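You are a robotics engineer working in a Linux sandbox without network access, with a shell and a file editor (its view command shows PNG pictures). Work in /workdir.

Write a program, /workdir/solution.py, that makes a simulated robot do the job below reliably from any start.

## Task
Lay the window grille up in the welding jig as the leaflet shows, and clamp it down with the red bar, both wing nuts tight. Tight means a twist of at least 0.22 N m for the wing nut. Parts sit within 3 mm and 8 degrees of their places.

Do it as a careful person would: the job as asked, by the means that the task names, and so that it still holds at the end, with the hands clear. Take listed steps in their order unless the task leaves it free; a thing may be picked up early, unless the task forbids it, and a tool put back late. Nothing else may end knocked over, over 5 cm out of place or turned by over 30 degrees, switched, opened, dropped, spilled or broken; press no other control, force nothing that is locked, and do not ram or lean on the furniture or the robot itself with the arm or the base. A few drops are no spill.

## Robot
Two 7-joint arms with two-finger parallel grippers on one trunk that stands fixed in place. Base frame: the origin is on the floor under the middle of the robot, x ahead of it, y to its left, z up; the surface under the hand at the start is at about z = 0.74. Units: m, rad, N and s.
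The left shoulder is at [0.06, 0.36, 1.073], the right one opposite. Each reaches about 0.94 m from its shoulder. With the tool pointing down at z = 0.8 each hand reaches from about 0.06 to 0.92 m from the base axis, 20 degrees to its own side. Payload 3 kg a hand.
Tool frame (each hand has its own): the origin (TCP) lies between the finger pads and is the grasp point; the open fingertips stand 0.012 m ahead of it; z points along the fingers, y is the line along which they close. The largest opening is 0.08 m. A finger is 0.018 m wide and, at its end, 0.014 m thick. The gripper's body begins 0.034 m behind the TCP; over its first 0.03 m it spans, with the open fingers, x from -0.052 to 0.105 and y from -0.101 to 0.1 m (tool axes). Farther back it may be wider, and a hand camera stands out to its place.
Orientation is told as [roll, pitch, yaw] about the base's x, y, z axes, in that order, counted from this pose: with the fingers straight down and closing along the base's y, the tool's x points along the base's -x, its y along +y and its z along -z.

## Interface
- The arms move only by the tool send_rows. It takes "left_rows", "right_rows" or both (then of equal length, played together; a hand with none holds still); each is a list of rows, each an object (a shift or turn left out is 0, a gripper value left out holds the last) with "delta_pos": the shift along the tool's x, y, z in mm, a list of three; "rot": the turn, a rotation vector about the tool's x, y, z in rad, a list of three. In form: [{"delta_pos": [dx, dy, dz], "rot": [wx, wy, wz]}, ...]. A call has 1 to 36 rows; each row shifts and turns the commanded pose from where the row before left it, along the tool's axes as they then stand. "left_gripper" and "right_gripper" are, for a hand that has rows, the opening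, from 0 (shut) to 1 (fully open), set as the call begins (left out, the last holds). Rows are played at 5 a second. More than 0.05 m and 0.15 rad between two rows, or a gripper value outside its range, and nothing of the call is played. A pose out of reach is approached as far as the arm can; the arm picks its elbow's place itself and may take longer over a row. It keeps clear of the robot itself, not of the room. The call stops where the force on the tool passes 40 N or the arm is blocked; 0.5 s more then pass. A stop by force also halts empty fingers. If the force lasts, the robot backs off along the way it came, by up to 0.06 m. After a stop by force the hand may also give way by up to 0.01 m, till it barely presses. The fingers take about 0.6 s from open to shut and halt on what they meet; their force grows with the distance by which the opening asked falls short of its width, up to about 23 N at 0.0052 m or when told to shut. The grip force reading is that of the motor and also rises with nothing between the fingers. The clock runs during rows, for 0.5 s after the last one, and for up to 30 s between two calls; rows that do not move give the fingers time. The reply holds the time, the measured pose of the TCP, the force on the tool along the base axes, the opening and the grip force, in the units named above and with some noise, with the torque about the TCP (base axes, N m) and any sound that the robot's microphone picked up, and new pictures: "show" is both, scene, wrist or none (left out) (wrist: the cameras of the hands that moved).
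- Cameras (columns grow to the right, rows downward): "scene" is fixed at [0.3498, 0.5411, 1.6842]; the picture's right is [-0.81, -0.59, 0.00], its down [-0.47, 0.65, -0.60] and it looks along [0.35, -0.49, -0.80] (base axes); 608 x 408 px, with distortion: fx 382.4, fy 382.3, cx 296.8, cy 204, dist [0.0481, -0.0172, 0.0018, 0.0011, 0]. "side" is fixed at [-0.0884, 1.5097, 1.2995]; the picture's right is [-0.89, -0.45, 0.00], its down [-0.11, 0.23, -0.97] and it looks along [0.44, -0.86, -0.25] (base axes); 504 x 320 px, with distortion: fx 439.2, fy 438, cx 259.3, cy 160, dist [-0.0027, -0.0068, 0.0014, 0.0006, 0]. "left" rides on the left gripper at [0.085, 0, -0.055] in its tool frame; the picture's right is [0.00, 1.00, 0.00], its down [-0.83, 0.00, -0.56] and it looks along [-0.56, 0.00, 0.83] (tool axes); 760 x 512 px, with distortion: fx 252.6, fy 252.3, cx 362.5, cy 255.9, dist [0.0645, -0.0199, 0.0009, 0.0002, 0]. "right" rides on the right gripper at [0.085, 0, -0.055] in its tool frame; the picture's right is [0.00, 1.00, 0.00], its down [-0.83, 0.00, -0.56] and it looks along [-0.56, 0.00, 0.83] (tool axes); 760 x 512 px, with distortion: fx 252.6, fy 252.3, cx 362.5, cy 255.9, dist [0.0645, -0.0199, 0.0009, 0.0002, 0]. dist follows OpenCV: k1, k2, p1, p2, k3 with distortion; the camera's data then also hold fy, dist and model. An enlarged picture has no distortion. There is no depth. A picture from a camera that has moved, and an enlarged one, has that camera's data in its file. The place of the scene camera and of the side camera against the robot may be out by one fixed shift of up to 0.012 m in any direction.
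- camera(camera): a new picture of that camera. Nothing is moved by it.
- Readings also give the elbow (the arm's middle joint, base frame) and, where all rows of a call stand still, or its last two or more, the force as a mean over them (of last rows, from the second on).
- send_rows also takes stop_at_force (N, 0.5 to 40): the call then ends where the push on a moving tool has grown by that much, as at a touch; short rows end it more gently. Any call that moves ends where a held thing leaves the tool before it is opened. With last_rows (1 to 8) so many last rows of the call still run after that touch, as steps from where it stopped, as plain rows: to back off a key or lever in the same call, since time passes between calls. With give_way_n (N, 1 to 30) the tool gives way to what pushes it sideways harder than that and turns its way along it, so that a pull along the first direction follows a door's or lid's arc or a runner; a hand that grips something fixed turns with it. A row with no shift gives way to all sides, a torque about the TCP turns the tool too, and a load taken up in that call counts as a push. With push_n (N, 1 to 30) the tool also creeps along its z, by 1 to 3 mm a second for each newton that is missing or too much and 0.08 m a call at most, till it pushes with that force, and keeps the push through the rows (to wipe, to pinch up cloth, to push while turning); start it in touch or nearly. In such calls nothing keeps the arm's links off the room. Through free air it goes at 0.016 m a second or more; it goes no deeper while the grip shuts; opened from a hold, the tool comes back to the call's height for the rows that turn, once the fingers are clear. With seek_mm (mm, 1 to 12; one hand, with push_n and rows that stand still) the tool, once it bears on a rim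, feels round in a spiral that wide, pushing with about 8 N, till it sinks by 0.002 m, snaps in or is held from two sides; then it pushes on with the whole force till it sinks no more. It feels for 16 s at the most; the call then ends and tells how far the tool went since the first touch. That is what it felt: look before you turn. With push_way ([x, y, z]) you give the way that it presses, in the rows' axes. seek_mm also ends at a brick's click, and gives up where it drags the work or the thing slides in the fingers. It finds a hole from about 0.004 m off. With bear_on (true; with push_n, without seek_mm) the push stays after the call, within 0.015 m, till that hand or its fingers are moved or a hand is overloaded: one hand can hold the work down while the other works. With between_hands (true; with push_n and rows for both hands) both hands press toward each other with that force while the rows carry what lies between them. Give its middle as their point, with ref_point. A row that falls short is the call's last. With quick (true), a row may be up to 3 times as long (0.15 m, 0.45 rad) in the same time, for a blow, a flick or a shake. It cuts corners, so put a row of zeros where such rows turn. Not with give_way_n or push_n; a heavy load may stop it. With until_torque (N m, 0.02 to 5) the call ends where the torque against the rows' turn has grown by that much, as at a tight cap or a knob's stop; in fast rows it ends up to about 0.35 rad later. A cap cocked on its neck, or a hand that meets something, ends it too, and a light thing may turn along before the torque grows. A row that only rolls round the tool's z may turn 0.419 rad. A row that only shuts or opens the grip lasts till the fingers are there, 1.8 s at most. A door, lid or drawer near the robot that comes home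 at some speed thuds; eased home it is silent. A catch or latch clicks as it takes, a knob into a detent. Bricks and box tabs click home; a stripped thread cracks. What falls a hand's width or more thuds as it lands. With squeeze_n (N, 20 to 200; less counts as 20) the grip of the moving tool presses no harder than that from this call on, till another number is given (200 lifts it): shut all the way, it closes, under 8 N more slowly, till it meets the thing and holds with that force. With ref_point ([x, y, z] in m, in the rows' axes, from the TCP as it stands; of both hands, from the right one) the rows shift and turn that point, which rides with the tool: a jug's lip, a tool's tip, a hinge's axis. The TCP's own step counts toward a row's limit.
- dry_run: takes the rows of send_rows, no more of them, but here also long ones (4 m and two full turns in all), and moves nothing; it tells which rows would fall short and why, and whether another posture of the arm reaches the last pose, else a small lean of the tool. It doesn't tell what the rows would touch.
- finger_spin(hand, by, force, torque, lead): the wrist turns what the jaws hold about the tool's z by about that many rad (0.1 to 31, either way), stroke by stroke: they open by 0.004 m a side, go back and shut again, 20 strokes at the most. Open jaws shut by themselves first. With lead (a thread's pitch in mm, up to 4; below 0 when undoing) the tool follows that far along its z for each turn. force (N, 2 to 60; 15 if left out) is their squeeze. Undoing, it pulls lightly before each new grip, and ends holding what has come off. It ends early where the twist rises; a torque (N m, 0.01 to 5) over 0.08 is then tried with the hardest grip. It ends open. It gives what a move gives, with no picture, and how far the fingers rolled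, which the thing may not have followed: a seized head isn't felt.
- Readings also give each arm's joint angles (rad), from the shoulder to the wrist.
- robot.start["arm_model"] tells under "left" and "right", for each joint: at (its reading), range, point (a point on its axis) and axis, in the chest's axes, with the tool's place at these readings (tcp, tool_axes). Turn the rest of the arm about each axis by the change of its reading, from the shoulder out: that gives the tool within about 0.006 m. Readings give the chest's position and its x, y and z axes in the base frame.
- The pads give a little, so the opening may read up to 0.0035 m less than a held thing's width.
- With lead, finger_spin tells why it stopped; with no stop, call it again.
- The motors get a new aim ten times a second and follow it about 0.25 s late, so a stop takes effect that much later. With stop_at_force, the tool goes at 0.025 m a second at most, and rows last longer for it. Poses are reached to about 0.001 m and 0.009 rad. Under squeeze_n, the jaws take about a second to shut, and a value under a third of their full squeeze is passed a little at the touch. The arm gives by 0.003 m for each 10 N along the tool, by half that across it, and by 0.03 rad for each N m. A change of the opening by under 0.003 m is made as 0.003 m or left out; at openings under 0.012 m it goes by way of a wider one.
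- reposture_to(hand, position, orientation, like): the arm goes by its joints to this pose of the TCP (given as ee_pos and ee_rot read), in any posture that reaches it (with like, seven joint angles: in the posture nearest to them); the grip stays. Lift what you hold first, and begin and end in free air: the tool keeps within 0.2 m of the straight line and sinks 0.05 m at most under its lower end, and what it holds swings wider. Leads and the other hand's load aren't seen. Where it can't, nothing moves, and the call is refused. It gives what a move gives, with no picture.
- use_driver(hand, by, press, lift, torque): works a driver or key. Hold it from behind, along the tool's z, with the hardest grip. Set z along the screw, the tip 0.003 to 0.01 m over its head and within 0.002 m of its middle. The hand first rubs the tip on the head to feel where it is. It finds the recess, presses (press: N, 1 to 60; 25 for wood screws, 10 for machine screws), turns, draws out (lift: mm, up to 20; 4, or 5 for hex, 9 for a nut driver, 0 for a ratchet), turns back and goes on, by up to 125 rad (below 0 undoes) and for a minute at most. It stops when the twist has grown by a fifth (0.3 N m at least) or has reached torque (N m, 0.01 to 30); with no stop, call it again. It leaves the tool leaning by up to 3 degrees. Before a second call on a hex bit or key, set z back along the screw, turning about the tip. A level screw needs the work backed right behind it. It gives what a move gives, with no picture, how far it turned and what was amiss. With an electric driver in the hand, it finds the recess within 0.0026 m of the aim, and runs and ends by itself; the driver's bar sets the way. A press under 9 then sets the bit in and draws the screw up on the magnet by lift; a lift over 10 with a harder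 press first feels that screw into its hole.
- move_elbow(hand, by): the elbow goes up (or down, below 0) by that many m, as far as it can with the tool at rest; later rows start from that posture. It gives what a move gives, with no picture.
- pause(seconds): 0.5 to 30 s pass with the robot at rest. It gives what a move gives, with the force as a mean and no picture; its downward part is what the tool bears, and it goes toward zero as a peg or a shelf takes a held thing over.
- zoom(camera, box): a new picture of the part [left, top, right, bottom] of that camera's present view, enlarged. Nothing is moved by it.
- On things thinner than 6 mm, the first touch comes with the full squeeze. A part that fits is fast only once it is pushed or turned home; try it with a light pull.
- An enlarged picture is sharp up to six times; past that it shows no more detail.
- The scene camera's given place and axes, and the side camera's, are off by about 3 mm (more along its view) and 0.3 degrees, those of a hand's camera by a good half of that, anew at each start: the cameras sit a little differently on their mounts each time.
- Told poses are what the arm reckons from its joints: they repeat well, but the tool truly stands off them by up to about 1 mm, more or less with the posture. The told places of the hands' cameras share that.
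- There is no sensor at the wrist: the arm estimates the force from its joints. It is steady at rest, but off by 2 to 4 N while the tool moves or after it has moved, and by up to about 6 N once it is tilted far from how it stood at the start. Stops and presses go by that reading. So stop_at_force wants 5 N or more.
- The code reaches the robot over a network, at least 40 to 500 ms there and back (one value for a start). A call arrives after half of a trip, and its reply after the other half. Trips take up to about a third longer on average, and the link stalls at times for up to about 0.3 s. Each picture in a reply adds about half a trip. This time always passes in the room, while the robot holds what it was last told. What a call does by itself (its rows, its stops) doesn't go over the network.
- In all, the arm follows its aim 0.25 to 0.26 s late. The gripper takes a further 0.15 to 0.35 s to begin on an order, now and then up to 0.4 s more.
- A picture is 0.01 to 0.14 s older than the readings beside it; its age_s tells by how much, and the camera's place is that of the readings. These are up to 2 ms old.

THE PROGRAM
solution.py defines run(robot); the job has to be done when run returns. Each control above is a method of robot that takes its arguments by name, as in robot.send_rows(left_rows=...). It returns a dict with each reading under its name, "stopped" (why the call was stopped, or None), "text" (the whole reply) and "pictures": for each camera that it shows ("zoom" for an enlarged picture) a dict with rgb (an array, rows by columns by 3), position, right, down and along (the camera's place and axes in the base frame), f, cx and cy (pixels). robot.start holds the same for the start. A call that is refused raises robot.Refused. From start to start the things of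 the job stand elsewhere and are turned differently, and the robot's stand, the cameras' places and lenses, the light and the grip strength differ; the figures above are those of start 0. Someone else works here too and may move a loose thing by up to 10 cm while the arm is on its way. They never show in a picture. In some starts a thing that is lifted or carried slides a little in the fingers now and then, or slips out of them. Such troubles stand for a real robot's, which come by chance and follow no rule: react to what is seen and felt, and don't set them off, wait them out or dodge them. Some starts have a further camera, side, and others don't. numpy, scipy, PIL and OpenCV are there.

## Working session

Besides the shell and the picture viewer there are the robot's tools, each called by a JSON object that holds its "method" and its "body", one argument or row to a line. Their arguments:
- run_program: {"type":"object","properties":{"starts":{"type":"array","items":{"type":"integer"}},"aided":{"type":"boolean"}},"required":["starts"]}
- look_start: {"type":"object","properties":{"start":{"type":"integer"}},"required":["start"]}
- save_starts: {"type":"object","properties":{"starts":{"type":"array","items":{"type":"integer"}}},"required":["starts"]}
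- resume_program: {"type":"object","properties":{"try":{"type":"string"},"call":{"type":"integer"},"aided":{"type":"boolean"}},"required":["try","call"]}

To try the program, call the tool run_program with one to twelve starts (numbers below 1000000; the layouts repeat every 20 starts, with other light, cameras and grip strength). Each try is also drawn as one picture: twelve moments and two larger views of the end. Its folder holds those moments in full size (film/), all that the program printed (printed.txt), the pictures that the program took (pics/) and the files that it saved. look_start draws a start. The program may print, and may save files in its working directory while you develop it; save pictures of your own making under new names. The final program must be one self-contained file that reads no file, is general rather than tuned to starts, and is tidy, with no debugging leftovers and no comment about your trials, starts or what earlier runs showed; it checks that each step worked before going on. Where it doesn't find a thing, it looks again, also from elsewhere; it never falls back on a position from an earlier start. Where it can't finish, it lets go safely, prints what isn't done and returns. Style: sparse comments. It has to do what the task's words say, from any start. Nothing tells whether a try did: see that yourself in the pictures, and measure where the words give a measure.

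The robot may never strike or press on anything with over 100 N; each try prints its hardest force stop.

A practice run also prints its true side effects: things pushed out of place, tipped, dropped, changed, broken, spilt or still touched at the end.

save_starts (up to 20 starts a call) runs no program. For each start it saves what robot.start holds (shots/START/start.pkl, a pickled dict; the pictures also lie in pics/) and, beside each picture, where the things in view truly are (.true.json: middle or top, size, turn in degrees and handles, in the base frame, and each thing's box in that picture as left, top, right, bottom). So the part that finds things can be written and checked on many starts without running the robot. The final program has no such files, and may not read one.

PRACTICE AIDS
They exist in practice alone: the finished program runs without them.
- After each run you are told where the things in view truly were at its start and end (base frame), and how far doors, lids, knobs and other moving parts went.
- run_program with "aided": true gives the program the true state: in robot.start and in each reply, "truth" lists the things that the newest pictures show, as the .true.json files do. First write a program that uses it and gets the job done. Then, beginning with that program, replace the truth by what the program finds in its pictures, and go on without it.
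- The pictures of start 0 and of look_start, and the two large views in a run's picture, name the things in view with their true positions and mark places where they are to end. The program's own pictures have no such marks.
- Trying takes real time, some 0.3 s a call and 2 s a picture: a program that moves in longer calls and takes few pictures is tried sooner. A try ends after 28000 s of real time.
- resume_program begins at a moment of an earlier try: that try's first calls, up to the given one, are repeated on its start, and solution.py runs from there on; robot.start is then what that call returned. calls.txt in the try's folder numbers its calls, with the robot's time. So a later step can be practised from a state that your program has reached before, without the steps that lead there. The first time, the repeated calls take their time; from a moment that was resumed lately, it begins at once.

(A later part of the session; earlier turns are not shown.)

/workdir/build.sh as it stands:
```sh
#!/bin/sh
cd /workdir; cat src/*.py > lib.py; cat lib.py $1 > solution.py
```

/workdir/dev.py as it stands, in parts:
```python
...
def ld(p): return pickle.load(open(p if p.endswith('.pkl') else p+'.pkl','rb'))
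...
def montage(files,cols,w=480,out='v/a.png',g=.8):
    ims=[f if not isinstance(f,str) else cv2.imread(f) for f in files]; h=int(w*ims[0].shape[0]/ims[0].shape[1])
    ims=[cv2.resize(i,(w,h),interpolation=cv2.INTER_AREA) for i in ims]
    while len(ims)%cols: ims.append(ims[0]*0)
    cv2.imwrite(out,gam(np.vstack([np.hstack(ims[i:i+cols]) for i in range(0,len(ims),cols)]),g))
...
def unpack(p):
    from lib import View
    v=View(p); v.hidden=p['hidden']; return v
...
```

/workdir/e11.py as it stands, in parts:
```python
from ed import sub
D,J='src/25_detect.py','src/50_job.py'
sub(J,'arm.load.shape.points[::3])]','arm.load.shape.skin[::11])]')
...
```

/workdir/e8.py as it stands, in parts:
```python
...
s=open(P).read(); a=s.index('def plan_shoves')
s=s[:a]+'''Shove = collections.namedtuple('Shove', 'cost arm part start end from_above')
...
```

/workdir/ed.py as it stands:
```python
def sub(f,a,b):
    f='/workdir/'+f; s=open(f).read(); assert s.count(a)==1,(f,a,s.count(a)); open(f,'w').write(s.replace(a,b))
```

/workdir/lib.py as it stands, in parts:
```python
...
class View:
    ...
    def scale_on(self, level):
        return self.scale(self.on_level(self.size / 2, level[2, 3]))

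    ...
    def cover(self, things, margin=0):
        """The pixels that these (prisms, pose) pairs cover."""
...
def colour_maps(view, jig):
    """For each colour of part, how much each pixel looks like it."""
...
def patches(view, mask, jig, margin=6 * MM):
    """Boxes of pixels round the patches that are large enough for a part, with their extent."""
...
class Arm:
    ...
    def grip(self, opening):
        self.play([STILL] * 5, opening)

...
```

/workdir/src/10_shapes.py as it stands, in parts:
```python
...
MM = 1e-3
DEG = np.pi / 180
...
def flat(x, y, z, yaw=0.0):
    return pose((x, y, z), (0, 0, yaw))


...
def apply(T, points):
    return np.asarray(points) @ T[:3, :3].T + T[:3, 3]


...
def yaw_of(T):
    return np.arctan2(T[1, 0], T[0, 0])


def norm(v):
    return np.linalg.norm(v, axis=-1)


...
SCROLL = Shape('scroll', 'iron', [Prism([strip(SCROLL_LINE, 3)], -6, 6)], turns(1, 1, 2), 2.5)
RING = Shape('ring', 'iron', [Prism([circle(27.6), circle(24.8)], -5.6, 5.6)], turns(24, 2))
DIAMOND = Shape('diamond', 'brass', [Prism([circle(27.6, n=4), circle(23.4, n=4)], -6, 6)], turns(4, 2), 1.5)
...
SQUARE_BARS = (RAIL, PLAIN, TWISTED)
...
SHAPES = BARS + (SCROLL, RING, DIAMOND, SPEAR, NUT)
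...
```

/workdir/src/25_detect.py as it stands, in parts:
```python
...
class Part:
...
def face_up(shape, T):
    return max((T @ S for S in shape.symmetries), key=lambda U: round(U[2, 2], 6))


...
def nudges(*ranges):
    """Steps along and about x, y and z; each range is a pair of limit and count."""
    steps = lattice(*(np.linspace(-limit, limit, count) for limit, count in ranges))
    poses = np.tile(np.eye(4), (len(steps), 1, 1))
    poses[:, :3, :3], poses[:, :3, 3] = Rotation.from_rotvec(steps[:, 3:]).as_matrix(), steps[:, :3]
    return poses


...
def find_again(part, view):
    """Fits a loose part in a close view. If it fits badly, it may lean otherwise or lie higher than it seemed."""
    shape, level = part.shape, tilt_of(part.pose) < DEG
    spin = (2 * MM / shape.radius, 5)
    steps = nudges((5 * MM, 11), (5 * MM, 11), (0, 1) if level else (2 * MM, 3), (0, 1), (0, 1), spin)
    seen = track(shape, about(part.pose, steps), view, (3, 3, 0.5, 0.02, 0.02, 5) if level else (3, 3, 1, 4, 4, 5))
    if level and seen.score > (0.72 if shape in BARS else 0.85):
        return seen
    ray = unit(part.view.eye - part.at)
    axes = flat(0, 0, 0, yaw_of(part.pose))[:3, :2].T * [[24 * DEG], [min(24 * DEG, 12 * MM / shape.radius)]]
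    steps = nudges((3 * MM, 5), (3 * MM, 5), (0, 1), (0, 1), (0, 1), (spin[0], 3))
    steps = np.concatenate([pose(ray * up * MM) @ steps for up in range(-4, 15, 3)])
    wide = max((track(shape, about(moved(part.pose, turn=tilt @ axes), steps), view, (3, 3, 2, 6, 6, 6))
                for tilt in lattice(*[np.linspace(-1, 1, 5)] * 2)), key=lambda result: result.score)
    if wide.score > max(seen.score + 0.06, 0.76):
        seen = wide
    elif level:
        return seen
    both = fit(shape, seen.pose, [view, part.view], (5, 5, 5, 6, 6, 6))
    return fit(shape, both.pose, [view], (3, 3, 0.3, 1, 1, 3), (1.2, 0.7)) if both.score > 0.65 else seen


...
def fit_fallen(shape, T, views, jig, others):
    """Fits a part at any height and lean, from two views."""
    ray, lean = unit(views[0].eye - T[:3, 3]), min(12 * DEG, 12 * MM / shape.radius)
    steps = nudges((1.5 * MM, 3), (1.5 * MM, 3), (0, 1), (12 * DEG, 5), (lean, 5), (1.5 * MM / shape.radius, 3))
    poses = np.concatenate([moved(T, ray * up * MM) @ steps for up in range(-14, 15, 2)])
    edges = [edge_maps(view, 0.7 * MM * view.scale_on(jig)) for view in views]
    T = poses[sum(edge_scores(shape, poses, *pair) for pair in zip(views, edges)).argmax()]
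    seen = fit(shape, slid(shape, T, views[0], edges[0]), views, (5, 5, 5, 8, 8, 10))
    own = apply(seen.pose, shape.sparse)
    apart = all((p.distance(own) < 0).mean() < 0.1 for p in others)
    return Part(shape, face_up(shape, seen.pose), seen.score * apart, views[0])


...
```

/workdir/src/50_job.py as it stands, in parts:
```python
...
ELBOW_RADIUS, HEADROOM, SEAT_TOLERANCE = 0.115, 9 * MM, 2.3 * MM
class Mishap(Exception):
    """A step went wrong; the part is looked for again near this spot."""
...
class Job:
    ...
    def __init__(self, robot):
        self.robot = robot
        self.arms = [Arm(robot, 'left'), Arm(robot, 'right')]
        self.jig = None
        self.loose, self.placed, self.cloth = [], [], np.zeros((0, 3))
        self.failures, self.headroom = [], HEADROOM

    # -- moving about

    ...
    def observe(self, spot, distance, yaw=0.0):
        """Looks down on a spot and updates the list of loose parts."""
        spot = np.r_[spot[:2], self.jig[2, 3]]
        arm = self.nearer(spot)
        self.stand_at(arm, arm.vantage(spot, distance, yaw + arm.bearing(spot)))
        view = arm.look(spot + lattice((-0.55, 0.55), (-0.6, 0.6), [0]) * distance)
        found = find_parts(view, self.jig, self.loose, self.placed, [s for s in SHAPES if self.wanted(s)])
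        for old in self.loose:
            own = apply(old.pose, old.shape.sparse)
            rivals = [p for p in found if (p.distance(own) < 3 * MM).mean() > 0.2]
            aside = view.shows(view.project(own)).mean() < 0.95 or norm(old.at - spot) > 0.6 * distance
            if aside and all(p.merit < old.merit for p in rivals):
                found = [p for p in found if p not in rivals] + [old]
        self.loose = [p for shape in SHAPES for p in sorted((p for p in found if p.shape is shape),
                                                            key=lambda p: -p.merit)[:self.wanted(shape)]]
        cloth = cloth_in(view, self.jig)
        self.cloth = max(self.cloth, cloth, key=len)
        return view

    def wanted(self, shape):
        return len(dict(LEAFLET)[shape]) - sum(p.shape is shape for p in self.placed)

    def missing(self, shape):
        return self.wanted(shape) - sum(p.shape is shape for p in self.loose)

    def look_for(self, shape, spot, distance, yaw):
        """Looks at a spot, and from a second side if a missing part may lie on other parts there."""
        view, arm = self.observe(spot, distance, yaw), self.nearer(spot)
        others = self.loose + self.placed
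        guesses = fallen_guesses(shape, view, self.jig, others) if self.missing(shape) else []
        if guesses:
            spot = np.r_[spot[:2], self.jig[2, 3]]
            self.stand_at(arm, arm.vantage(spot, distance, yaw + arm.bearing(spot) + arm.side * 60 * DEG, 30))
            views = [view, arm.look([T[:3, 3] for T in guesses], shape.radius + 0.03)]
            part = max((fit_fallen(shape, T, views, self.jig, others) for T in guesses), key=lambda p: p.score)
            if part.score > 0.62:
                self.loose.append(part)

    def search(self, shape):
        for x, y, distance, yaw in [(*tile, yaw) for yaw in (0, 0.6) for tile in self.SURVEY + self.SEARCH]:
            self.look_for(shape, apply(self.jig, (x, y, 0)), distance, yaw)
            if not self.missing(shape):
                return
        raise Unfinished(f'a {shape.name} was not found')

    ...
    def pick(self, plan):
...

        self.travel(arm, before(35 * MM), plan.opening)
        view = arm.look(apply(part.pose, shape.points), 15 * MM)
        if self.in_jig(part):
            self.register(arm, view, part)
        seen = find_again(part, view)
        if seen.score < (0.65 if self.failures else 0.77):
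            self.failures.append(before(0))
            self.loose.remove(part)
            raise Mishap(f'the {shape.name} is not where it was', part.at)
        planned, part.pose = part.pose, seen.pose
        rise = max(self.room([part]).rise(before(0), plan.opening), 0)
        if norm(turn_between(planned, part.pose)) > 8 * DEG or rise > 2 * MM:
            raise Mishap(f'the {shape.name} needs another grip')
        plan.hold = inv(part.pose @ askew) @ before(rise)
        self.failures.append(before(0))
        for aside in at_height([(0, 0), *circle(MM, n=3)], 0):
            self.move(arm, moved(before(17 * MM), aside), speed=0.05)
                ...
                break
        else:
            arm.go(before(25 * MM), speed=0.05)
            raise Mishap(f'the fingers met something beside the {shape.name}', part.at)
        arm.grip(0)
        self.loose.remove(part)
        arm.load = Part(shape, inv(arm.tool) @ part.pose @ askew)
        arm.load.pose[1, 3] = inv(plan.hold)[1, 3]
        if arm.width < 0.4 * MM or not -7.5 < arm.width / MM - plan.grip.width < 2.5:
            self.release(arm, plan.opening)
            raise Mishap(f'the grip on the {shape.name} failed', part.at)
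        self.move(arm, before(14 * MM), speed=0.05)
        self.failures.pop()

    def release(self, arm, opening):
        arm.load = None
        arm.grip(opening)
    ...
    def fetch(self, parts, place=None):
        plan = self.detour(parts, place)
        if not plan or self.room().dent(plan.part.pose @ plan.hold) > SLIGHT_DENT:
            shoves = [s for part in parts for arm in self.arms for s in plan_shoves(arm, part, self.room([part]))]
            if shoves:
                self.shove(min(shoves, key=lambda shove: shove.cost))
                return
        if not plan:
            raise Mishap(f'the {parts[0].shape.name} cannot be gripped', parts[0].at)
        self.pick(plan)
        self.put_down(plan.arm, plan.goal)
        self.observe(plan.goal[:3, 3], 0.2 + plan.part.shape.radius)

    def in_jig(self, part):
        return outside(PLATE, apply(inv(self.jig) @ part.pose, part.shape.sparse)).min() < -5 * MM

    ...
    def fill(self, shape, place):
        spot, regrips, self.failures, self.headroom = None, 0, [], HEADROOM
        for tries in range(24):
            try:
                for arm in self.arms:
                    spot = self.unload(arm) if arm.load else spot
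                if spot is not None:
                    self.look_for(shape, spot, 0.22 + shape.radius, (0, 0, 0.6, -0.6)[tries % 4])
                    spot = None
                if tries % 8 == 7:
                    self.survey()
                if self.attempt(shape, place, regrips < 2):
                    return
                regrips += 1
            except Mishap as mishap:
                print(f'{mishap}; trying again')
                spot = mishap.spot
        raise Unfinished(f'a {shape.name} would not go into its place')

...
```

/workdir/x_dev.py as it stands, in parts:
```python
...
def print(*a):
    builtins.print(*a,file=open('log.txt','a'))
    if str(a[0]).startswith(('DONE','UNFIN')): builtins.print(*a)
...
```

```bash
cd /workdir; cat src/40_plan.py; cat t14.py; cat x_dev.py
```

```text
# ---------------------------------------------------------------- planning

@dataclass
class Grip:
    """A way to hold a part: the point between the jaws and their width in mm, their direction in degrees."""
    point: tuple
    angle: float
    width: float
    cost: float = 0.0
    firm: bool = True
    above: float = 6.0
    bites: tuple = (12,)


def wall_grips(line, cost):
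    points, tangents = along_line(line * MM, 8 * MM, closed=False)
    return [Grip((*p / MM, 0), np.arctan2(t[1], t[0]) / DEG + 90, 3, cost + norm(p) / 0.03, firm=False)
            for p, t in zip(points, tangents)]


def bar_grips(shape):
    _, half_width, half_height = shape.high / MM
    bites = (12, 10) if shape is RAIL else (12,)
    return [Grip((x, 0, 0), 90, 2 * half_width, min((x / 30) ** 2, 3 + abs(x) / 20), abs(x) < 45, half_height, bites)
            for x in np.arange(-60, 61, 6)]


SHALLOW, DEEP, ANY_BITE = (5.5, 7), (12,), (5.5, 7, 12)
GRIPS = {shape: bar_grips(shape) for shape in BARS} | {
    SCROLL: [Grip((0, 2.3, 0), 90, 51.5, bites=SHALLOW), Grip((0, -8.5, 0), 0, 16)] + wall_grips(SCROLL_LINE, 1),
    RING: [Grip((0, 0, 0), a, 56, bites=SHALLOW) for a in range(0, 180, 20)] + wall_grips(circle(26), 1),
    DIAMOND: [Grip((0, 0, 0), a, 39, bites=ANY_BITE) for a in (45, 135)]
    + [Grip((12.75 * i, 12.75 * j, 0), 45 * i * j, 3, 1.5, firm=False) for i in (1, -1) for j in (1, -1)],
    SPEAR: [Grip((x, 0, 0), a, width, cost, bites=ANY_BITE) for x, a, width, cost in
            [(0, 59, 20.6, 0), (0, 121, 20.6, 0), (0, 90, 24, 0.8), (-17, 90, 12, 0.5), (0, 0, 40, 1)]],
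    NUT: [Grip((0, 0, 10), 0, 40, above=3), Grip((0, 0, 0), 90, 18, 1.5, firm=False)],
}
FINGER_SKINS = [finger.skin(4.5 * MM) for finger in FINGERS]
HAND_SKIN = np.vstack([Prism([rectangle(*box[:4])], *box[4:]).skin(spacing * MM) for box, spacing in [
    ((-20, 20, -101, 101, -105, -34), 14), ((-52, -20, -22, 22, -85, -47), 14), ((70, 111, -14, 14, -86, -50), 14),
    ((-55, 55, -55, 55, -230, -105), 40)]])
CLOTH_TOP, SLIGHT_DENT = 0.13, 0.042
PAD = lattice(np.linspace(-8.3, 8.3, 18), [0], np.linspace(-5.5, 11.2, 18)) * MM


@functools.lru_cache(64)
def finger_skin(opening):
    return np.vstack([skin + [0, s * opening / 2, 0] for skin, s in zip(FINGER_SKINS, (1, -1))])


class Room:
    """A map of how high things stand on the table, in the jig's frame. The cloth is firm below and soft above."""
    CORNER, CELLS = np.array([-0.5, -0.8]), np.array([950, 1600])

    def __init__(self, jig, cloth, obstacles, failures):
        self.into, self.failures = inv(jig), failures
        heights, covered = self.fixtures().copy(), np.zeros(self.CELLS, np.uint8)
        covered[self.cells(apply(self.into, cloth))] = 1
        self.into_cloth = MM * cv2.distanceTransform(cv2.dilate(covered, np.ones((5, 5), np.uint8)), cv2.DIST_L2, 3)
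        for points in [cloth, *obstacles]:
            q = apply(self.into, points)
            np.maximum.at(heights, self.cells(q), q[:, 2])
        self.near, self.wide = (cv2.dilate(heights, np.ones((n, n), np.uint8)) for n in (3, 15))

    @classmethod
    def cells(cls, q):
        return tuple(np.clip(np.round((q[:, :2] - cls.CORNER) / MM), 0, cls.CELLS - 1).astype(int).T)

    @classmethod
    @functools.cache
    def fixtures(cls):
        q = np.float32(lattice(*map(np.arange, cls.CELLS)) * MM + cls.CORNER)
        leaflet = np.minimum(3 * (q[:, 0] - LEAFLET_FOOT), 0.3) * (np.abs(q[:, 1]) < LEAFLET_HALF_WIDTH)
        heights = np.maximum(ground(q) + 0.8 * MM * (outside(PLATE, q) > 0), TABLE_TOP + leaflet)
        heights[(outside(PLATE, q) < 7 * MM) & (np.abs(q[:, None] - PLATE).min(1).max(1) < 22 * MM)] = 2 * MM
        heights[(q[:, 0] > BACK_WALL) | (q[:, 1] < SIDE_WALL)] = 2
        heights = heights.reshape(cls.CELLS).astype(np.float32)
        posts = np.vstack([post.skin(MM) for post in POSTS])
        np.maximum.at(heights, cls.cells(posts), posts[:, 2])
        return heights

    def depth(self, points, wide=False):
        q = apply(self.into, points)
        return ((self.wide if wide else self.near)[self.cells(q)] - q[:, 2]).max()

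    def cloth_depth(self, points):
        q = apply(self.into, points)
        inside = self.into_cloth[self.cells(q)]
        return np.where(inside > 0, np.minimum(0.05 + 2 * inside, CLOTH_TOP) - q[:, 2], -1).max()

    def dent(self, T):
        """How far the hand reaches into the cloth from the side."""
        q = apply(self.into @ T, HAND_SKIN)
        return (self.into_cloth[self.cells(q)] - np.maximum(q[:, 2] - 0.05, 0) / 2)[q[:, 2] < CLOTH_TOP].max(initial=0)

    def failures_near(self, T):
        """How often a grip like this one has failed."""
        return sum(norm((T - U)[:3, 3]) < 10 * MM and abs(T[:3, 1] @ U[:3, 1]) > 0.95 for U in self.failures)

    def rise(self, T, opening):
        """How much higher the tool must be for the hand to touch nothing."""
        return max(self.depth(apply(T, finger_skin(opening))) + MM, self.depth(apply(T, HAND_SKIN), True) + 5 * MM)


@dataclass
class Plan:
    cost: float
    arm: Arm
    part: Part
    grip: Grip
    hold: np.ndarray
    opening: float
    goal: np.ndarray
    askew: float = 0.0


Hold = collections.namedtuple('Hold', 'grip tool pitch bite firm')


@functools.cache
def pad_offset(pitch, bite):
    """The tool's pose, in a frame on the part's top with z down, when its pads reach this far below the top."""
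    T = pose(turn=(0, pitch * DEG, 0))
    pad = apply(T, PAD)
    lowest = pad[:, 2].max() + 0.5 * MM
    return moved(T, (-pad[pad[:, 2] > lowest - bite * MM, 0].mean(), 0, bite * MM - lowest))


def weakness(pitch, bite):
    return (pitch / 30) ** 2 + 2 * np.maximum(1 - bite / (10 + 4 * np.abs(pitch) / 40), 0) ** 1.5


def holds_for(part, bites=None):
    """The ways to take the part; each tool pose is in the part's frame."""
    holds, into, upright = [], inv(part.pose), tilt_of(part.pose) < 50 * DEG
    for grip in GRIPS[part.shape]:
        axis = part.pose[:3, :2] @ [np.cos(grip.angle * DEG), np.sin(grip.angle * DEG)]
        for square in (True, False):
            if not (upright and abs(axis[2]) < 0.35 if square else abs(axis[2]) < 0.7
                    and (abs(axis[2]) > 0.1 or not upright)):
                continue
            y, z = (axis, -part.pose[:3, 2]) if square else (unit(axis * [1, 1, 0]), -UP)
            for s in (1, -1):
                top = pose(apply(part.pose, np.array(grip.point) * MM) - z * grip.above * MM)
                top[:3, :3] = np.c_[np.cross(s * y, z), s * y, z]
                holds += [Hold(grip, into @ top @ pad_offset(pitch, bite), pitch, bite, grip.firm and square)
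                          for pitch in range(-50, 51, 5) for bite in bites or grip.bites]
    return holds


def strain(arm, T):
    """A cost for tool poses near the arm's limits, infinite beyond them."""
    slack, roll = arm.slack(T), np.abs(arm.roll(T)) / (150 * DEG)
    cost = np.maximum(1 - slack / (15 * MM), 0) + 0.3 * roll ** 4
    own_side = (arm.side * (apply_each(T, np.outer([0, -HAND_LENGTH], UP))[..., 1] - arm.border) > 0).all(-1)
    able = (slack > 2 * MM) & (roll < 1) & (T[..., 2, 2] < -0.4) & (arm.wrist_bend(T) > 6 * DEG)
    return np.where(able & own_side, cost, np.inf)


def try_hold(part, hold, room):
    """The hold made shallower as far as the surroundings demand: extra cost, tool in the part's frame, opening."""
    best, down = (np.inf, None, None), (hold.tool @ pose(turn=(0, -hold.pitch * DEG, 0)))[:3, 2]
    there = part.pose @ hold.tool
    doubt = 0.8 * room.failures_near(there) + max(room.dent(there) - SLIGHT_DENT, 0) / (5 * MM) if room else 0
    for play, cost in ((6, 0), (4, 0.05), (2.5, 0.3), (1.5, 0.8)):
        opening = (hold.grip.width + 2 * play) * MM
        rise = max(room.rise(there, opening), 0) if room else 0
        tool, bite = moved(hold.tool, -down * rise), hold.bite - rise / MM
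        cost += doubt + weakness(hold.pitch, bite) - weakness(hold.pitch, hold.bite)
        if bite > 4 and cost < best[0] and all(part.shape.distance(apply(tool, skin)).min() > clearance * MM for
                                               skin, clearance in ((finger_skin(opening), 0.4 * play), (HAND_SKIN, 4))):
            best = cost, tool, opening
            if rise == 0:
                break
    return best


def cheapest(bounds, finish, limit=np.inf):
    """The cheapest plan, trying index pairs in the order of the lower bounds of their costs."""
    best = None
    for k in np.argsort(bounds, axis=None)[:2500]:
        if bounds.flat[k] >= limit:
            break
        plan = finish(bounds.flat[k], *np.unravel_index(k, bounds.shape))
        if plan and plan.cost < limit:
            best, limit = plan, plan.cost
    return best


def release_opening(grip):
    return (grip.width + 4) * MM


def ways_to_lie(shape, place):
    """The poses in which the part may be let go at its place, each with a cost. Square bars may be rolled."""
    spins = [S for S in shape.symmetries if S[2, 2] > 0.99]
    if shape is NUT:
        spins = [moved(S, UP * THREAD_TRAVEL) for S in turns(24)]
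    rolls = np.arange(-25, 26, 2.5) * DEG if shape in SQUARE_BARS else np.zeros(1)
    bulges = 6 * MM * (np.cos(rolls) + np.abs(np.sin(rolls)) - 1)
    goals = [place @ S @ pose((0, -np.sign(r) * b, b), (r, 0, 0)) for S in spins for r, b in zip(rolls, bulges)]
    return np.array(goals), np.tile(np.abs(rolls) / (10 * DEG) + (rolls / (15 * DEG)) ** 2, len(spins))


def blindness(shape, tool):
    """A cost for how poorly the camera sees the nearer end of a held bar, or the hole in it."""
    if shape not in BARS:
        return 0.0
    camera = tool @ CAMERA
    end = [np.sign(camera[0, 3]) * (STUD_SPAN * MM if shape is CLAMP else shape.high[0]), 0, shape.high[2]]
    ray = unit(end - camera[:3, 3])
    in_view = ray @ camera[:3, 1] > -0.64 and (end - camera[:3, 3]) @ camera[:3, 2] > 22 * MM
    return 4 * ray[0] ** 2 if in_view else np.inf


def plan_direct(arm, part, room, limit, place, ideal=False):
    """The best plan that takes the part straight to its place. An ideal plan ignores how it is picked up."""
    holds = [h for h in holds_for(part) if h.firm and (part.shape not in (CLAMP, NUT) or h.pitch == 0)]
    if not holds:
        return None
    tools = np.array([h.tool for h in holds])
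    goals, goal_costs = ways_to_lie(part.shape, place)
    puts = goals[None] @ tools[:, None]
    bounds = strain(arm, puts) + goal_costs
    bounds += [[h.grip.cost + weakness(h.pitch, h.bite) + blindness(part.shape, h.tool)] for h in holds]
    if not ideal:
        bounds += 0.5 * strain(arm, part.pose @ tools)[:, None]
    if part.shape is RING:
        bounds += 3 * (puts[..., :3, 1] @ room.into[0, :3]) ** 2
    if part.shape is NUT:
        bounds[(arm.roll(puts) < 50 * DEG) | (arm.slack(puts) < 15 * MM)] = np.inf
    tried = functools.cache(lambda i: try_hold(part, holds[i], None if ideal else room))

    def finish(bound, i, j):
        cost, tool, opening = tried(i)
        if tool is not None:
            fall = max(room.rise(goals[j] @ tool, release_opening(holds[i].grip)) / MM, 0)
            if fall < 11:
                return Plan(bound + cost + 0.1 * fall + 0.5 * max(fall - 7, 0), arm, part, holds[i].grip, tool, opening,
                            goals[j])

    return cheapest(bounds, finish, limit)


def put_down_poses(shape, tools, spot, jig):
    """For each hold, tool poses that set the part down at the spot, and the part's poses then."""
    turned = np.array([tool_at(spot, yaw * DEG, pitch * DEG)
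                       for yaw in range(0, 360, 20) for pitch in range(-65, 66, 5)])
    goals = turned[None] @ inv(tools)[:, None]
    lowest = (goals[..., 2, :3] @ shape.corners[ConvexHull(shape.corners).vertices].T).min(-1)
    goals[..., :3, 3] = spot + UP * (jig[2, 3] + ground(apply(inv(jig), spot)) - spot[2] - lowest)[..., None]
    return goals @ tools[:, None], goals


def awkwardness(shape, goals):
    """A cost for leaving the part tilted, most of all so far that it topples, or a bar across the table."""
    tilt = np.arccos(np.clip(goals[..., 2, 2] if shape is NUT else np.abs(goals[..., 2, 2]), -1, 1)) / DEG
    return tilt / 15 + 12 * ramp(tilt, 30, 55) + 8 * (shape in BARS) * (1 - np.abs(goals[..., 1, 0]))


def plan_fetch(arm, part, room, limit, spot, onward):
    """The best plan that lays the part at a free spot. onward lists the cost of taking it from there, by its yaw."""
    holds = holds_for(part, (5.5, 12) if part.shape is SCROLL else DEEP)
    if not holds:
        return None
    costs = strain(arm, part.pose @ np.array([h.tool for h in holds]))
    costs += [h.grip.cost + weakness(h.pitch, h.bite) for h in holds]
    tried, pitches = [], collections.Counter()
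    for i in np.argsort(costs)[:min((costs < limit).sum(), 900)]:
        cost, tool, opening = try_hold(part, holds[i], room) if pitches[holds[i].pitch] < 6 else (0, None, 0)
        if tool is not None:
            tried.append((costs[i] + cost, holds[i].grip, tool, opening))
            pitches[holds[i].pitch] += 1
    if not tried:
        return None
    puts, goals = put_down_poses(part.shape, np.array([t[2] for t in tried]), spot, inv(room.into))
    bounds = strain(arm, puts) + awkwardness(part.shape, goals) + [[t[0]] for t in tried]
    bounds += np.interp(np.arctan2(goals[..., 1, 0], goals[..., 0, 0]),
                        np.linspace(0, 2 * np.pi, len(onward), endpoint=False), onward, period=2 * np.pi)

    def finish(bound, i, j):
        _, grip, tool, opening = tried[i]
        fall = max(room.rise(puts[i, j], opening) / MM, 0)
        if fall < (20 if part.shape is NUT else 6):
            return Plan(bound + 0.1 * fall, arm, part, grip, tool, opening, goals[i, j])

    return cheapest(bounds, finish, limit)


def best_plan(planner, arms, parts, room_for, limit=np.inf):
    """The best plan for any arm and part. A square bar turns to fit the jaws, so they may take it askew."""
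    best = None
    for part in parts:
        room, square = room_for([part]), part.shape in SQUARE_BARS
        for askew, face, arm in itertools.product((0, 15, -15, 28, -28) if square else (0,),
                                                  (0, 90, -90) if square else (0,), arms):
            turned, extra = part.pose @ pose(turn=((askew + face) * DEG, 0, 0)), abs(askew) / 7
            if face == 0 or tilt_of(turned) < 50 * DEG:
                plan = planner(arm, Part(part.shape, turned), room, limit - extra)
                if plan:
                    limit = plan.cost + extra
                    best = replace(plan, cost=limit, part=part, askew=(askew + face) * DEG)
    return best


def way_out(arm, part, way, room):
    """How far the part has to slide this way until it can be gripped, or None if something is in its path."""
    holds = [h for h in holds_for(part, DEEP) if h.pitch == 0 and h.grip.firm]
    core = apply(part.pose, 0.7 * part.shape.sparse)
    for length in np.arange(0.02, 0.26, 0.015):
        there = Part(part.shape, moved(part.pose, way * length))
        if room.depth(core + way * (length + 0.015 + 0.3 * part.shape.radius)) > 0:
            return None
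        for hold in holds:
            cost, _, opening = try_hold(there, hold, room)
            T = there.pose @ hold.tool
            if cost + strain(arm, T) < 1 and opening / MM > hold.grip.width + 7 and room.dent(T) < SLIGHT_DENT / 2:
                return length + 0.015
    return None


Shove = collections.namedtuple('Shove', 'cost arm part start end from_above')


def first_touch(part, T, way, from_above):
    """Where the tool, turned as in T, starts a shove: behind the part, or on top of its leading end."""
    corners, tips = apply(part.pose, part.shape.corners), apply(T, finger_skin(0))
    bottom, top, lowest = corners[:, 2].min(), corners[:, 2].max(), tips[:, 2].min()
    if from_above:
        body = apply(part.pose, part.shape.body)
        touch = body[norm(body - part.at - way * 0.7 * part.shape.radius).argmin()]
        return moved(T, np.r_[touch[:2] - tips[tips[:, 2] < lowest + 0.5 * MM, :2].mean(0), top - lowest])
    leading = (tips[tips[:, 2] < lowest + top - bottom] @ way).max()
    return moved(T, way * ((corners @ way).min() - leading - 7 * MM) + UP * (bottom + 2.5 * MM - lowest))


def plan_shoves(arm, part, room):
    """Ways to push or drag a hemmed-in part into the open with shut fingers."""
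    height = np.ptp(apply(part.pose, part.shape.corners)[:, 2])
    outward = unit((part.at - arm.shoulder) * [1, 1, 0])
    for angle in yaw_of(part.pose) + np.arange(0, 360, 180 if part.shape in BARS else 30) * DEG:
        way = flat(0, 0, 0, angle)[:3, 0]
        length = way_out(arm, part, way, room)
        stances = itertools.product(range(4), range(0, 41, 5), (0, 12, 20), (0, -4, 4, None)) if length else ()
        for quarter, lean, pitch, aside in stances:
            from_above, aside = aside is None, aside or 0
            T = moved(tool_at(part.at, angle + quarter * np.pi / 2, -pitch * DEG), np.cross(UP, way) * aside * MM,
                      np.cross(outward, UP) * lean * DEG)
            start = first_touch(part, T, way, from_above)
            path = [moved(start, way * s) for s in np.linspace(0, length + 7 * MM, int(length / 0.015) + 2)]
            cost = strain(arm, start) + strain(arm, path[-1]) + length / 0.1 + way @ outward + 3 * from_above
            cost += (lean + pitch) / 15 + abs(aside) / 4 - quarter % 2 + 2 * room.failures_near(start)
            spare = 0 if from_above else height - 6 * MM
            if np.isfinite(cost) and room.rise(start, 0) <= spare:
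                rise, dent = max(0, *(room.rise(U, 0) for U in path)), max(map(room.dent, path))
                if rise <= spare and dent < SLIGHT_DENT:
                    yield Shove(cost + rise / (3 * MM) + dent / (6 * MM), arm, part, raised(start, rise),
                                raised(path[-1], rise), from_above)
from dev import *
from lib import *
import sys
np.set_printoptions(precision=1,suppress=True,linewidth=200)
N={s.name:s for s in SHAPES}; ims=[]
for arg in sys.argv[1:]:
    r,name,a,b=arg.split(':'); r='runs/'+r.replace('s','_start'); sh=[s for s in SHAPES if s.name.startswith(name)][0]
    p=ld(f'{r}/o{int(a):04d}'); vs=[unpack(p),unpack(ld(f'{r}/o{int(b):04d}'))]; jig=p['jig']; placed=[Part(N[n],T) for n,T in p['placed']]
    loose=find_parts(vs[0],jig,[Part(N[e[0]],e[1]) for e in ld(r+'/state17')['loose']],placed); print([(q.shape.name[:3],round(float(q.score),2)) for q in loose]); t0=time.time()
    G=fallen_guesses(sh,vs[0],jig,loose+placed); t1=time.time(); R=[fit_fallen(sh,T,vs,jig,loose+placed) for T in G]
    print(f'{t1-t0:.1f}s {time.time()-t1:.1f}s',*[f'{q.score:.2f}{q.at*1e3}t{tilt_of(q.pose)/DEG:.0f}' for q in R])
    ims+=[overlay(v,sorted(R,key=lambda q:-q.score)[:1],2) for v in vs]
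montage(ims,2,700,g=1)


import pickle,time,traceback
np.set_printoptions(precision=1,suppress=True,linewidth=200)
def dump(name,obj): pickle.dump(obj,open(name+'.pkl','wb'))
def pack(v): return dict(rgb=v.rgb.astype(np.uint8),position=v.eye,right=v.pose[:3,0],down=v.pose[:3,1],along=v.pose[:3,2],f=v.focal[0],cx=v.centre[0]+.5,cy=v.centre[1]+.5,hidden=v.hidden)
class Spy:
    n=0; truth=[]; elbow=0
    def __init__(s,r): s.r=r; s.start=r.start; s.Refused=r.Refused
    def __getattr__(s,k):
        def f(**a):
            Spy.n+=1; r=getattr(s.r,k)(**a)
            if r.get('truth'): Spy.truth=r['truth']
            if 'right_elbow' in r:
                Spy.elbow=min(Spy.elbow,r['right_elbow'][1]); h='left' if 'left_rows' in a or a.get('hand')=='left' else 'right'
                builtins.print(Spy.n,k,h[0],r['time'],*[r[h+x] for x in ('_ee_pos','_ee_rot','_force','_torque','_width','_joint angles','_elbow')],r.get('stopped'),file=open('full.txt','a'))
            if r.get('stopped') or 'reach' in r['text'] or 'sound' in r['text']: print(f'    #{Spy.n} !',[l.replace('the force on the tool changed by as much as was asked','touch').split('; the comm')[0][:130] for l in r['text'].split('\n') if 'reach' in l or 'stopped' in l or 'sound' in l])
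            return r
        return f
def rel(A,B): return f'{(A[:3,3]-B[:3,3])*1e3}{turn_between(B,A)/DEG}'
def wrap(cls,name,after):
    f=getattr(cls,name)
    def g(self,*a,**k):
        r=f(self,*a,**k); t=after(self,r,*a,**k)
        if t: print(f'  #{Spy.n} {name}',t)
        return r
    setattr(cls,name,g)
def desc(p):
    if not p: return 'none'
    H=p.hold
    return f'{p.arm.name[0]} c{p.cost:.1f} at{p.part.at*1e3} t{tilt_of(p.part.pose)/DEG:.0f} g{p.grip.point[0]:.0f}/{p.grip.angle:.0f}/{p.grip.width:.0f} o{p.opening*1e3:.0f} tcp{H[2,3]*1e3:.0f} p{np.arcsin(H[2,0])/DEG:.0f} roll{tilt_of(p.goal)/DEG:.0f} sl{p.arm.slack(p.goal@H)*1e3:.0f}'
def draw(v,things,name):
    im=(255*(v.rgb[:,:,::-1]/255)**.7).astype(np.uint8).copy()
    for sh,T in things:
        for u in v.project(apply(T,sh.points[sh.seen_from(apply(inv(T),v.eye))])): cv2.circle(im,tuple(np.round(np.clip(u,-9,2000)*4).astype(int).tolist()),4,(0,0,255),-1,shift=2)
    cv2.putText(im,name,(5,22),0,.8,(0,255,255),2); cv2.imwrite(name+'.jpg',im)
def note(view,shape,guess,found): draw(view,[(shape,found)],view.file); dump(view.file,dict(pack(view),shape=shape.name,guess=guess,found=found))
_track=track; quiet=[0]
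def track(shape,poses,view,*a,**k):
    r=_track(shape,poses,view,*a,**k)
    if not quiet[0]: print(f'  #{Spy.n} track {r.score:.2f}',rel(r.pose,poses[len(poses)//2])); note(view,shape,poses[len(poses)//2],r.pose)
    return r
_again=find_again
def find_again(part,view):
    quiet[0]=1; r=_again(part,view); quiet[0]=0
    print(f'  #{Spy.n} again {r.score:.2f}',rel(r.pose,part.pose),true_of(part.shape,part.at)); note(view,part.shape,part.pose,r.pose); return r
_correct=Arm.correct
def correct(self,view,error): Spy.corr=rel(error@flat(*self.tool[:3,3]),flat(*self.tool[:3,3])); _correct(self,view,error)
Arm.correct=correct
def a_look(s,v,*a,**k): Spy.view=v; v.file=f'o{Spy.n:04d}'
wrap(Arm,'look',a_look)
def true_of(shape,at):
    c=[t for t in Spy.truth if shape.name in t['name']]
    if not c: return ''
    t=min(c,key=lambda t:norm(t['centre']-at)); return f"true {t['centre']} y{t['yaw']} t{t['tilt']}"
def a_inspect(s,r,arm,shape,place):
    p=r[0]
    draw(Spy.view,[(shape,p.pose)],f'o{Spy.n:04d}'); dump(f'o{Spy.n:04d}',dict(pack(Spy.view),shape=shape.name,guess=place,found=p.pose)); return f'{r[1]*1e3:.1f} {p.score:.2f} {rel(p.pose,place)} '+true_of(shape,p.at)
def a_observe(s,r,spot,*a):
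    draw(Spy.view,[(p.shape,p.pose) for p in s.loose],f'o{Spy.n:04d}'); dump(f'o{Spy.n:04d}',dict(pack(Spy.view),jig=s.jig,placed=[(p.shape.name,p.pose) for p in s.placed]))
    return ' '.join(f'{p.shape.name[:2]}{p.score*100:.0f}'+(f'/t{tilt_of(p.pose)/DEG:.0f}' if tilt_of(p.pose)>.02 else '') for p in s.loose)
wrap(Job,'inspect',a_inspect); wrap(Job,'observe',a_observe)
wrap(Job,'register',lambda s,r,*a: f'{r.score:.2f} n{r.count} {rel(r.pose,s.jig)}' if r.score<.7 or r.count<80 or norm(r.pose[:3,3]-s.jig[:3,3])>.0015 else '')
_pick=Job.pick
def pick(s,plan): print(f'  #{Spy.n} pick',desc(plan),'to',plan.goal[:2,3]*1e3); _pick(s,plan)
Job.pick=pick
wrap(Arm,'grip',lambda s,r,o: f'{s.width*1e3:.1f}' if o==0 else '')
wrap(Job,'lower',lambda s,r,arm,final,*a: f'{r} {rel(arm.tool,final)} F{arm.force} w{arm.width*1e3:.1f} partz {((arm.tool@arm.load.pose)[2,3]-s.jig[2,3])*1e3:.1f}')
def state(j): return dict(n=Spy.n,jig=j.jig,cloth=j.cloth,loose=[(p.shape.name,p.pose,p.score,getattr(p.view,'file',None)) for p in j.loose],placed=[(p.shape.name,p.pose,p.score) for p in j.placed],arms=[(a.mount,a.frame,a.bias) for a in j.arms])
def restore(j,f):
    d=pickle.load(open(f,'rb')); N={s.name:s for s in SHAPES}; j.jig,j.cloth=d['jig'],d['cloth']; Spy.n+=d['n']
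    def vw(o):
        import glob,os
        fs=[g for g in sorted(glob.glob('/workdir/runs/*_'+f.split('/')[-2].split('_')[1]+f'/{o}.pkl')) if os.path.dirname(g)<=os.path.dirname(f)]
        p=pickle.load(open(fs[-1],'rb')); v=View(p); v.hidden=p['hidden']; v.file=o; return v
    j.loose,j.placed=([Part(N[e[0]],e[1],e[2],vw(e[3]) if len(e)>3 and e[3] else None) for e in d[k]] for k in ('loose','placed'))
    for a,(m,f,b) in zip(j.arms,d['arms']): a.mount,a.frame,a.bias=m,f,b; a.read(a.reply)
_fill=Job.fill
def fill(s,shape,place):
    print(f'#{Spy.n} == {len(s.placed)} {shape.name} cpu{time.process_time():.0f} mem{__import__("resource").getrusage(0).ru_maxrss//1000}'); dump(f'state{Spy.n}',state(s)); _fill(s,shape,place)
Job.fill=fill
def go(j,limit,survey=False):
    count=[0]; _init=Mishap.__init__
    def init(s,what,spot=None):
        count[0]+=1
        if count[0]>limit: raise Unfinished(what)
        _init(s,what,spot)
    Mishap.__init__=init
    try:
        if survey: j.find_jig(); j.survey()
        j.assemble(); j.clear_hands(); print('DONE',Spy.n,'mishaps',count[0],f'elbow {Spy.elbow-j.jig[1,3]+.605:.3f} cpu {time.process_time():.0f}')
    except Exception as e: dump(f'state{Spy.n}',state(j)); print('UNFINISHED',Spy.n,repr(e),'' if isinstance(e,Unfinished) else traceback.format_exc()[-600:])
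_tighten=Job.tighten
def tighten(s,place): print(f'#{Spy.n} == tighten'); dump(f'state{Spy.n}',state(s)); _tighten(s,place)
Job.tighten=tighten
wrap(Arm,'reposture',lambda s,r,q:f'{s.angles}')
wrap(Job,'shove',lambda s,r,p:f'c{p.cost:.1f} above {p.from_above} {(p.end-p.start)[:3,3]*1e3} '+true_of(p.part.shape,p.end[:3,3]))
wrap(Job,'review',lambda s,r,*a:f'{len(s.placed)}')
import builtins
def print(*a):
    builtins.print(*a,file=open('log.txt','a'))
    if str(a[0]).startswith(('DONE','UNFIN')): builtins.print(*a)
def dropping(seed):
    rng=np.random.default_rng(seed); done=set(); _lay=Job.lay
    def lay(s,plan):
        if len(s.placed) in done: return _lay(s,plan)
        done.add(len(s.placed)); arm=plan.arm; a=arm.tool; b=plan.goal@inv(arm.load.pose); k=rng.uniform(.3,1)
        T=arm.path([b],.02,a); T=T[int(k*(len(T)-1))]; T=raised(T,s.jig[2,3]+.04-apply(T@arm.load.pose,arm.load.shape.corners)[:,2].min())
        s.travel(arm,T); arm.grip(arm.width+.006); arm.load=None; raise Mishap('DROPPED',arm.tool[:3,3])
    Job.lay=lay
wrap(Job,'look_for',lambda s,r,shape,*a: ' '.join(f'{p.score:.2f}{p.at*1e3}t{tilt_of(p.pose)/DEG:.0f} '+true_of(shape,p.at) for p in s.loose if p.shape is shape and s.on_top(p))+(' MISSING' if s.missing(shape) else ''))
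_ff=fit_fallen
def fit_fallen(shape,T,views,jig,others):
    r=_ff(shape,T,views,jig,others); v=views[1]
    if r.score>=getattr(v,'best',0): v.best=r.score; note(v,shape,T,r.pose)
    return r
```

```bash
cd /workdir; mkdir -p bak/src031; cp src/*.py bak/src031/; cat > e12.py <<'EOF'
from ed import sub
J='src/50_job.py'; D='src/25_detect.py'
sub(J,"self.failures, self.headroom = [], HEADROOM\n\n    # -- moving","self.failures, self.mistaken, self.headroom = [], [], HEADROOM\n\n    # -- moving")
sub(J,"""[s for s in SHAPES if self.wanted(s)])
        for old in self.loose:""","""[s for s in SHAPES if self.wanted(s)])
        found = [p for p in found if self.credible(p)]
        for old in self.loose:""")
sub(J,"""    def wanted(self, shape):""","""    def credible(self, part):
        \"\"\"Marks a sighting down for each close look that found no such part there.\"\"\"
        part.score -= 0.1 * sum(p.shape is part.shape and norm(p.at - part.at) < 10 * MM for p in self.mistaken)
        return part.score > 0.6

    def wanted(self, shape):""")
sub(J,"""            part = max((fit_fallen(shape, T, views, self.jig, others) for T in guesses), key=lambda p: p.score)
            if part.score > 0.62:
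                self.loose.append(part)
""","""            found = filter(self.credible, (fit_fallen(shape, T, views, self.jig, others) for T in guesses))
            self.loose += sorted(found, key=lambda p: -p.score)[:1]
""")
sub(J,"""        for x, y, distance, yaw in [(*tile, yaw) for yaw in (0, 0.6) for tile in self.SURVEY + self.SEARCH]:
            self.look_for(shape, apply(self.jig, (x, y, 0)), distance, yaw)
            if not self.missing(shape):
                return
""","""        for yaw in (0, 0.6):
            for x, y, distance in self.SURVEY + self.SEARCH:
                self.look_for(shape, apply(self.jig, (x, y, 0)), distance, yaw)
                if not self.missing(shape):
                    return
            self.mistaken = []
""")
sub(J,"""            self.loose.remove(part)
            raise Mishap(f'the {shape.name} is not where it was', part.at)""","""            self.mistaken.append(part)
            self.loose.remove(part)
            raise Mishap(f'the {shape.name} is not where it was', part.at)""")
sub(J,"""        if arm.width < 0.4 * MM or not -7.5 < arm.width / MM - plan.grip.width < 2.5:""","""        surplus = arm.width / MM - plan.grip.width
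        if arm.width < 0.4 * MM or not -7.5 < surplus < (6 if shape in SQUARE_BARS else 2.5):""")
sub(J,"""        self.failures.pop()
""","""        self.failures.pop()
        if surplus > 2.5:
            raise Mishap(f'the {shape.name} is held by its edges')
""")
sub(J,"""        if not plan:
            raise Mishap(f'the {parts[0].shape.name} cannot be gripped', parts[0].at)
""","""        if not plan:
            return self.make_room(parts[0])
""")
sub(J,"""    def in_jig(self, part):""","""    def make_room(self, part):
        \"\"\"Takes out the ornament beside which a fallen part cannot be gripped.\"\"\"
        near = [p for p in self.placed if p.shape in (SCROLL, RING, DIAMOND) and norm(p.at - part.at) < 0.05]
        if not near or part.score < 0.75:
            self.mistaken.append(part)
            raise Mishap(f'the {part.shape.name} cannot be gripped', part.at)
        self.loose.append(min(near, key=lambda p: norm(p.at - part.at)))
        self.placed.remove(self.loose[-1])
        self.fetch(self.loose[-1:])

    def in_jig(self, part):""")
sub(J,"spot, regrips, self.failures, self.headroom = None, 0, [], HEADROOM","spot, regrips = None, 0\n        self.failures, self.mistaken, self.headroom = [], [], HEADROOM")
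sub(D,"""    axes = flat(0, 0, 0, yaw_of(part.pose))[:3, :2].T * [[24 * DEG], [min(24 * DEG, 12 * MM / shape.radius)]]""","""    ranges = [[(40 if shape in SQUARE_BARS else 24) * DEG], [min(24 * DEG, 12 * MM / shape.radius)]]
    axes = flat(0, 0, 0, yaw_of(part.pose))[:3, :2].T * ranges""")
sub(D,"""    steps = nudges((1.5 * MM, 3), (1.5 * MM, 3), (0, 1), (12 * DEG, 5), (lean, 5), (1.5 * MM / shape.radius, 3))""","""    roll = (40 * DEG, 9) if shape in SQUARE_BARS else (12 * DEG, 5)
    steps = nudges((1.5 * MM, 3), (1.5 * MM, 3), (0, 1), roll, (lean, 5), (1.5 * MM / shape.radius, 3))""")
sub(D,"""    apart = all((p.distance(own) < 0).mean() < 0.1 for p in others)
    return Part(shape, face_up(shape, seen.pose), seen.score * apart, views[0])""","""    apart = all((d < 0).mean() < 0.1 and (d < 1.5 * MM).mean() < 0.5 for d in (p.distance(own) for p in others))
    return Part(shape, face_up(shape, seen.pose), seen.score * apart, views[0])""")
EOF
python e12.py && sh build.sh && export OMP_NUM_THREADS=1 OPENBLAS_NUM_THREADS=1 && ls runs/031_start112/o038* runs/031_start112/o044* runs/031_start112/o07[123]*.pkl; python t14.py 030s103:ring:291:303 031s112:ring:382:385 031s112:wing:718:720; grep -n "sparse\|self.body" src/10_shapes.py
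```

```text
runs/031_start112/o0382.jpg
runs/031_start112/o0382.pkl
runs/031_start112/o0385.jpg
runs/031_start112/o0385.pkl
runs/031_start112/o0388.jpg
runs/031_start112/o0388.pkl
runs/031_start112/o0440.jpg
runs/031_start112/o0440.pkl
runs/031_start112/o0442.jpg
runs/031_start112/o0442.pkl
runs/031_start112/o0444.jpg
runs/031_start112/o0444.pkl
runs/031_start112/o0710.pkl
runs/031_start112/o0718.pkl
runs/031_start112/o0720.pkl
runs/031_start112/o0722.pkl
runs/031_start112/o0725.pkl
runs/031_start112/o0727.pkl
runs/031_start112/o0729.pkl
runs/031_start112/o0731.pkl
runs/031_start112/o0733.pkl
runs/031_start112/o0735.pkl
runs/031_start112/o0738.pkl
[('dia', 0.61)]
1.1s 2.5s 0.92[659.1 -89.5 772.7]t1 0.00[636.7  42.1 766. ]t26 0.41[638.7 -75.  790.5]t25 0.48[636.2  41.  766.1]t26
[]
2.2s 0.0s
[]
0.1s 0.0s
198:        self.body = grid[self.distance(grid) < -0.5 * MM]
200:        self.sparse = self.body[np.random.default_rng(0).permutation(len(self.body))[:150]]
```

```bash
cd /workdir; export OMP_NUM_THREADS=1 OPENBLAS_NUM_THREADS=1; cat > t15.py <<'EOF'
from dev import *
from lib import *
import sys
N={s.name:s for s in SHAPES}; ims=[]
for arg in sys.argv[1:]:
    r,name,a=arg.split(':'); r='runs/'+r.replace('s','_start'); sh=[s for s in SHAPES if s.name.startswith(name)][0]
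    p=ld(f'{r}/o{int(a):04d}'); view=unpack(p); jig=p['jig']; others=[Part(N[n],T) for n,T in p['placed']]
    spread = MM * view.scale_on(jig)
    alike = [(p.shape.prisms, p.pose) for p in others if (p.shape.colour == 'brass') == (sh.colour == 'brass')]
    fresh, colour = view.cover(alike, round(1.5 * spread)) == 0, colour_maps(view, jig)[sh.colour]
    print(sh.colour,list(patches(view, (colour > 0.5) & fresh, jig, 0.7 * sh.radius)))
    ims+=[view.rgb[...,::-1].astype(np.uint8),np.dstack([colour*255,colour*255*fresh,colour*255*fresh]).astype(np.uint8)]
montage(ims,2,700,g=1)
EOF
python t15.py 031s112:ring:382 031s112:wing:718
```

```text
iron [((np.int32(121), 0, np.int64(164), np.int64(424)), np.float64(0.20483628849436047)), ((np.int32(476), np.int32(19), np.int64(170), np.int64(159)), np.float64(0.053394302832009403)), ((np.int32(196), np.int32(102), np.int64(102), np.int64(100)), np.float64(0.016101868708207883)), ((np.int32(448), np.int32(102), np.int64(168), np.int64(132)), np.float64(0.05285676608726443)), ((np.int32(653), np.int32(296), np.int64(97), np.int64(86)), np.float64(0.026327314761149374)), ((np.int32(297), np.int32(366), np.int64(84), np.int64(90)), np.float64(0.030236327012360852)), ((0, np.int32(417), np.int64(46), np.int64(80)), np.float64(0.02533817516712927))]
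steel []
```

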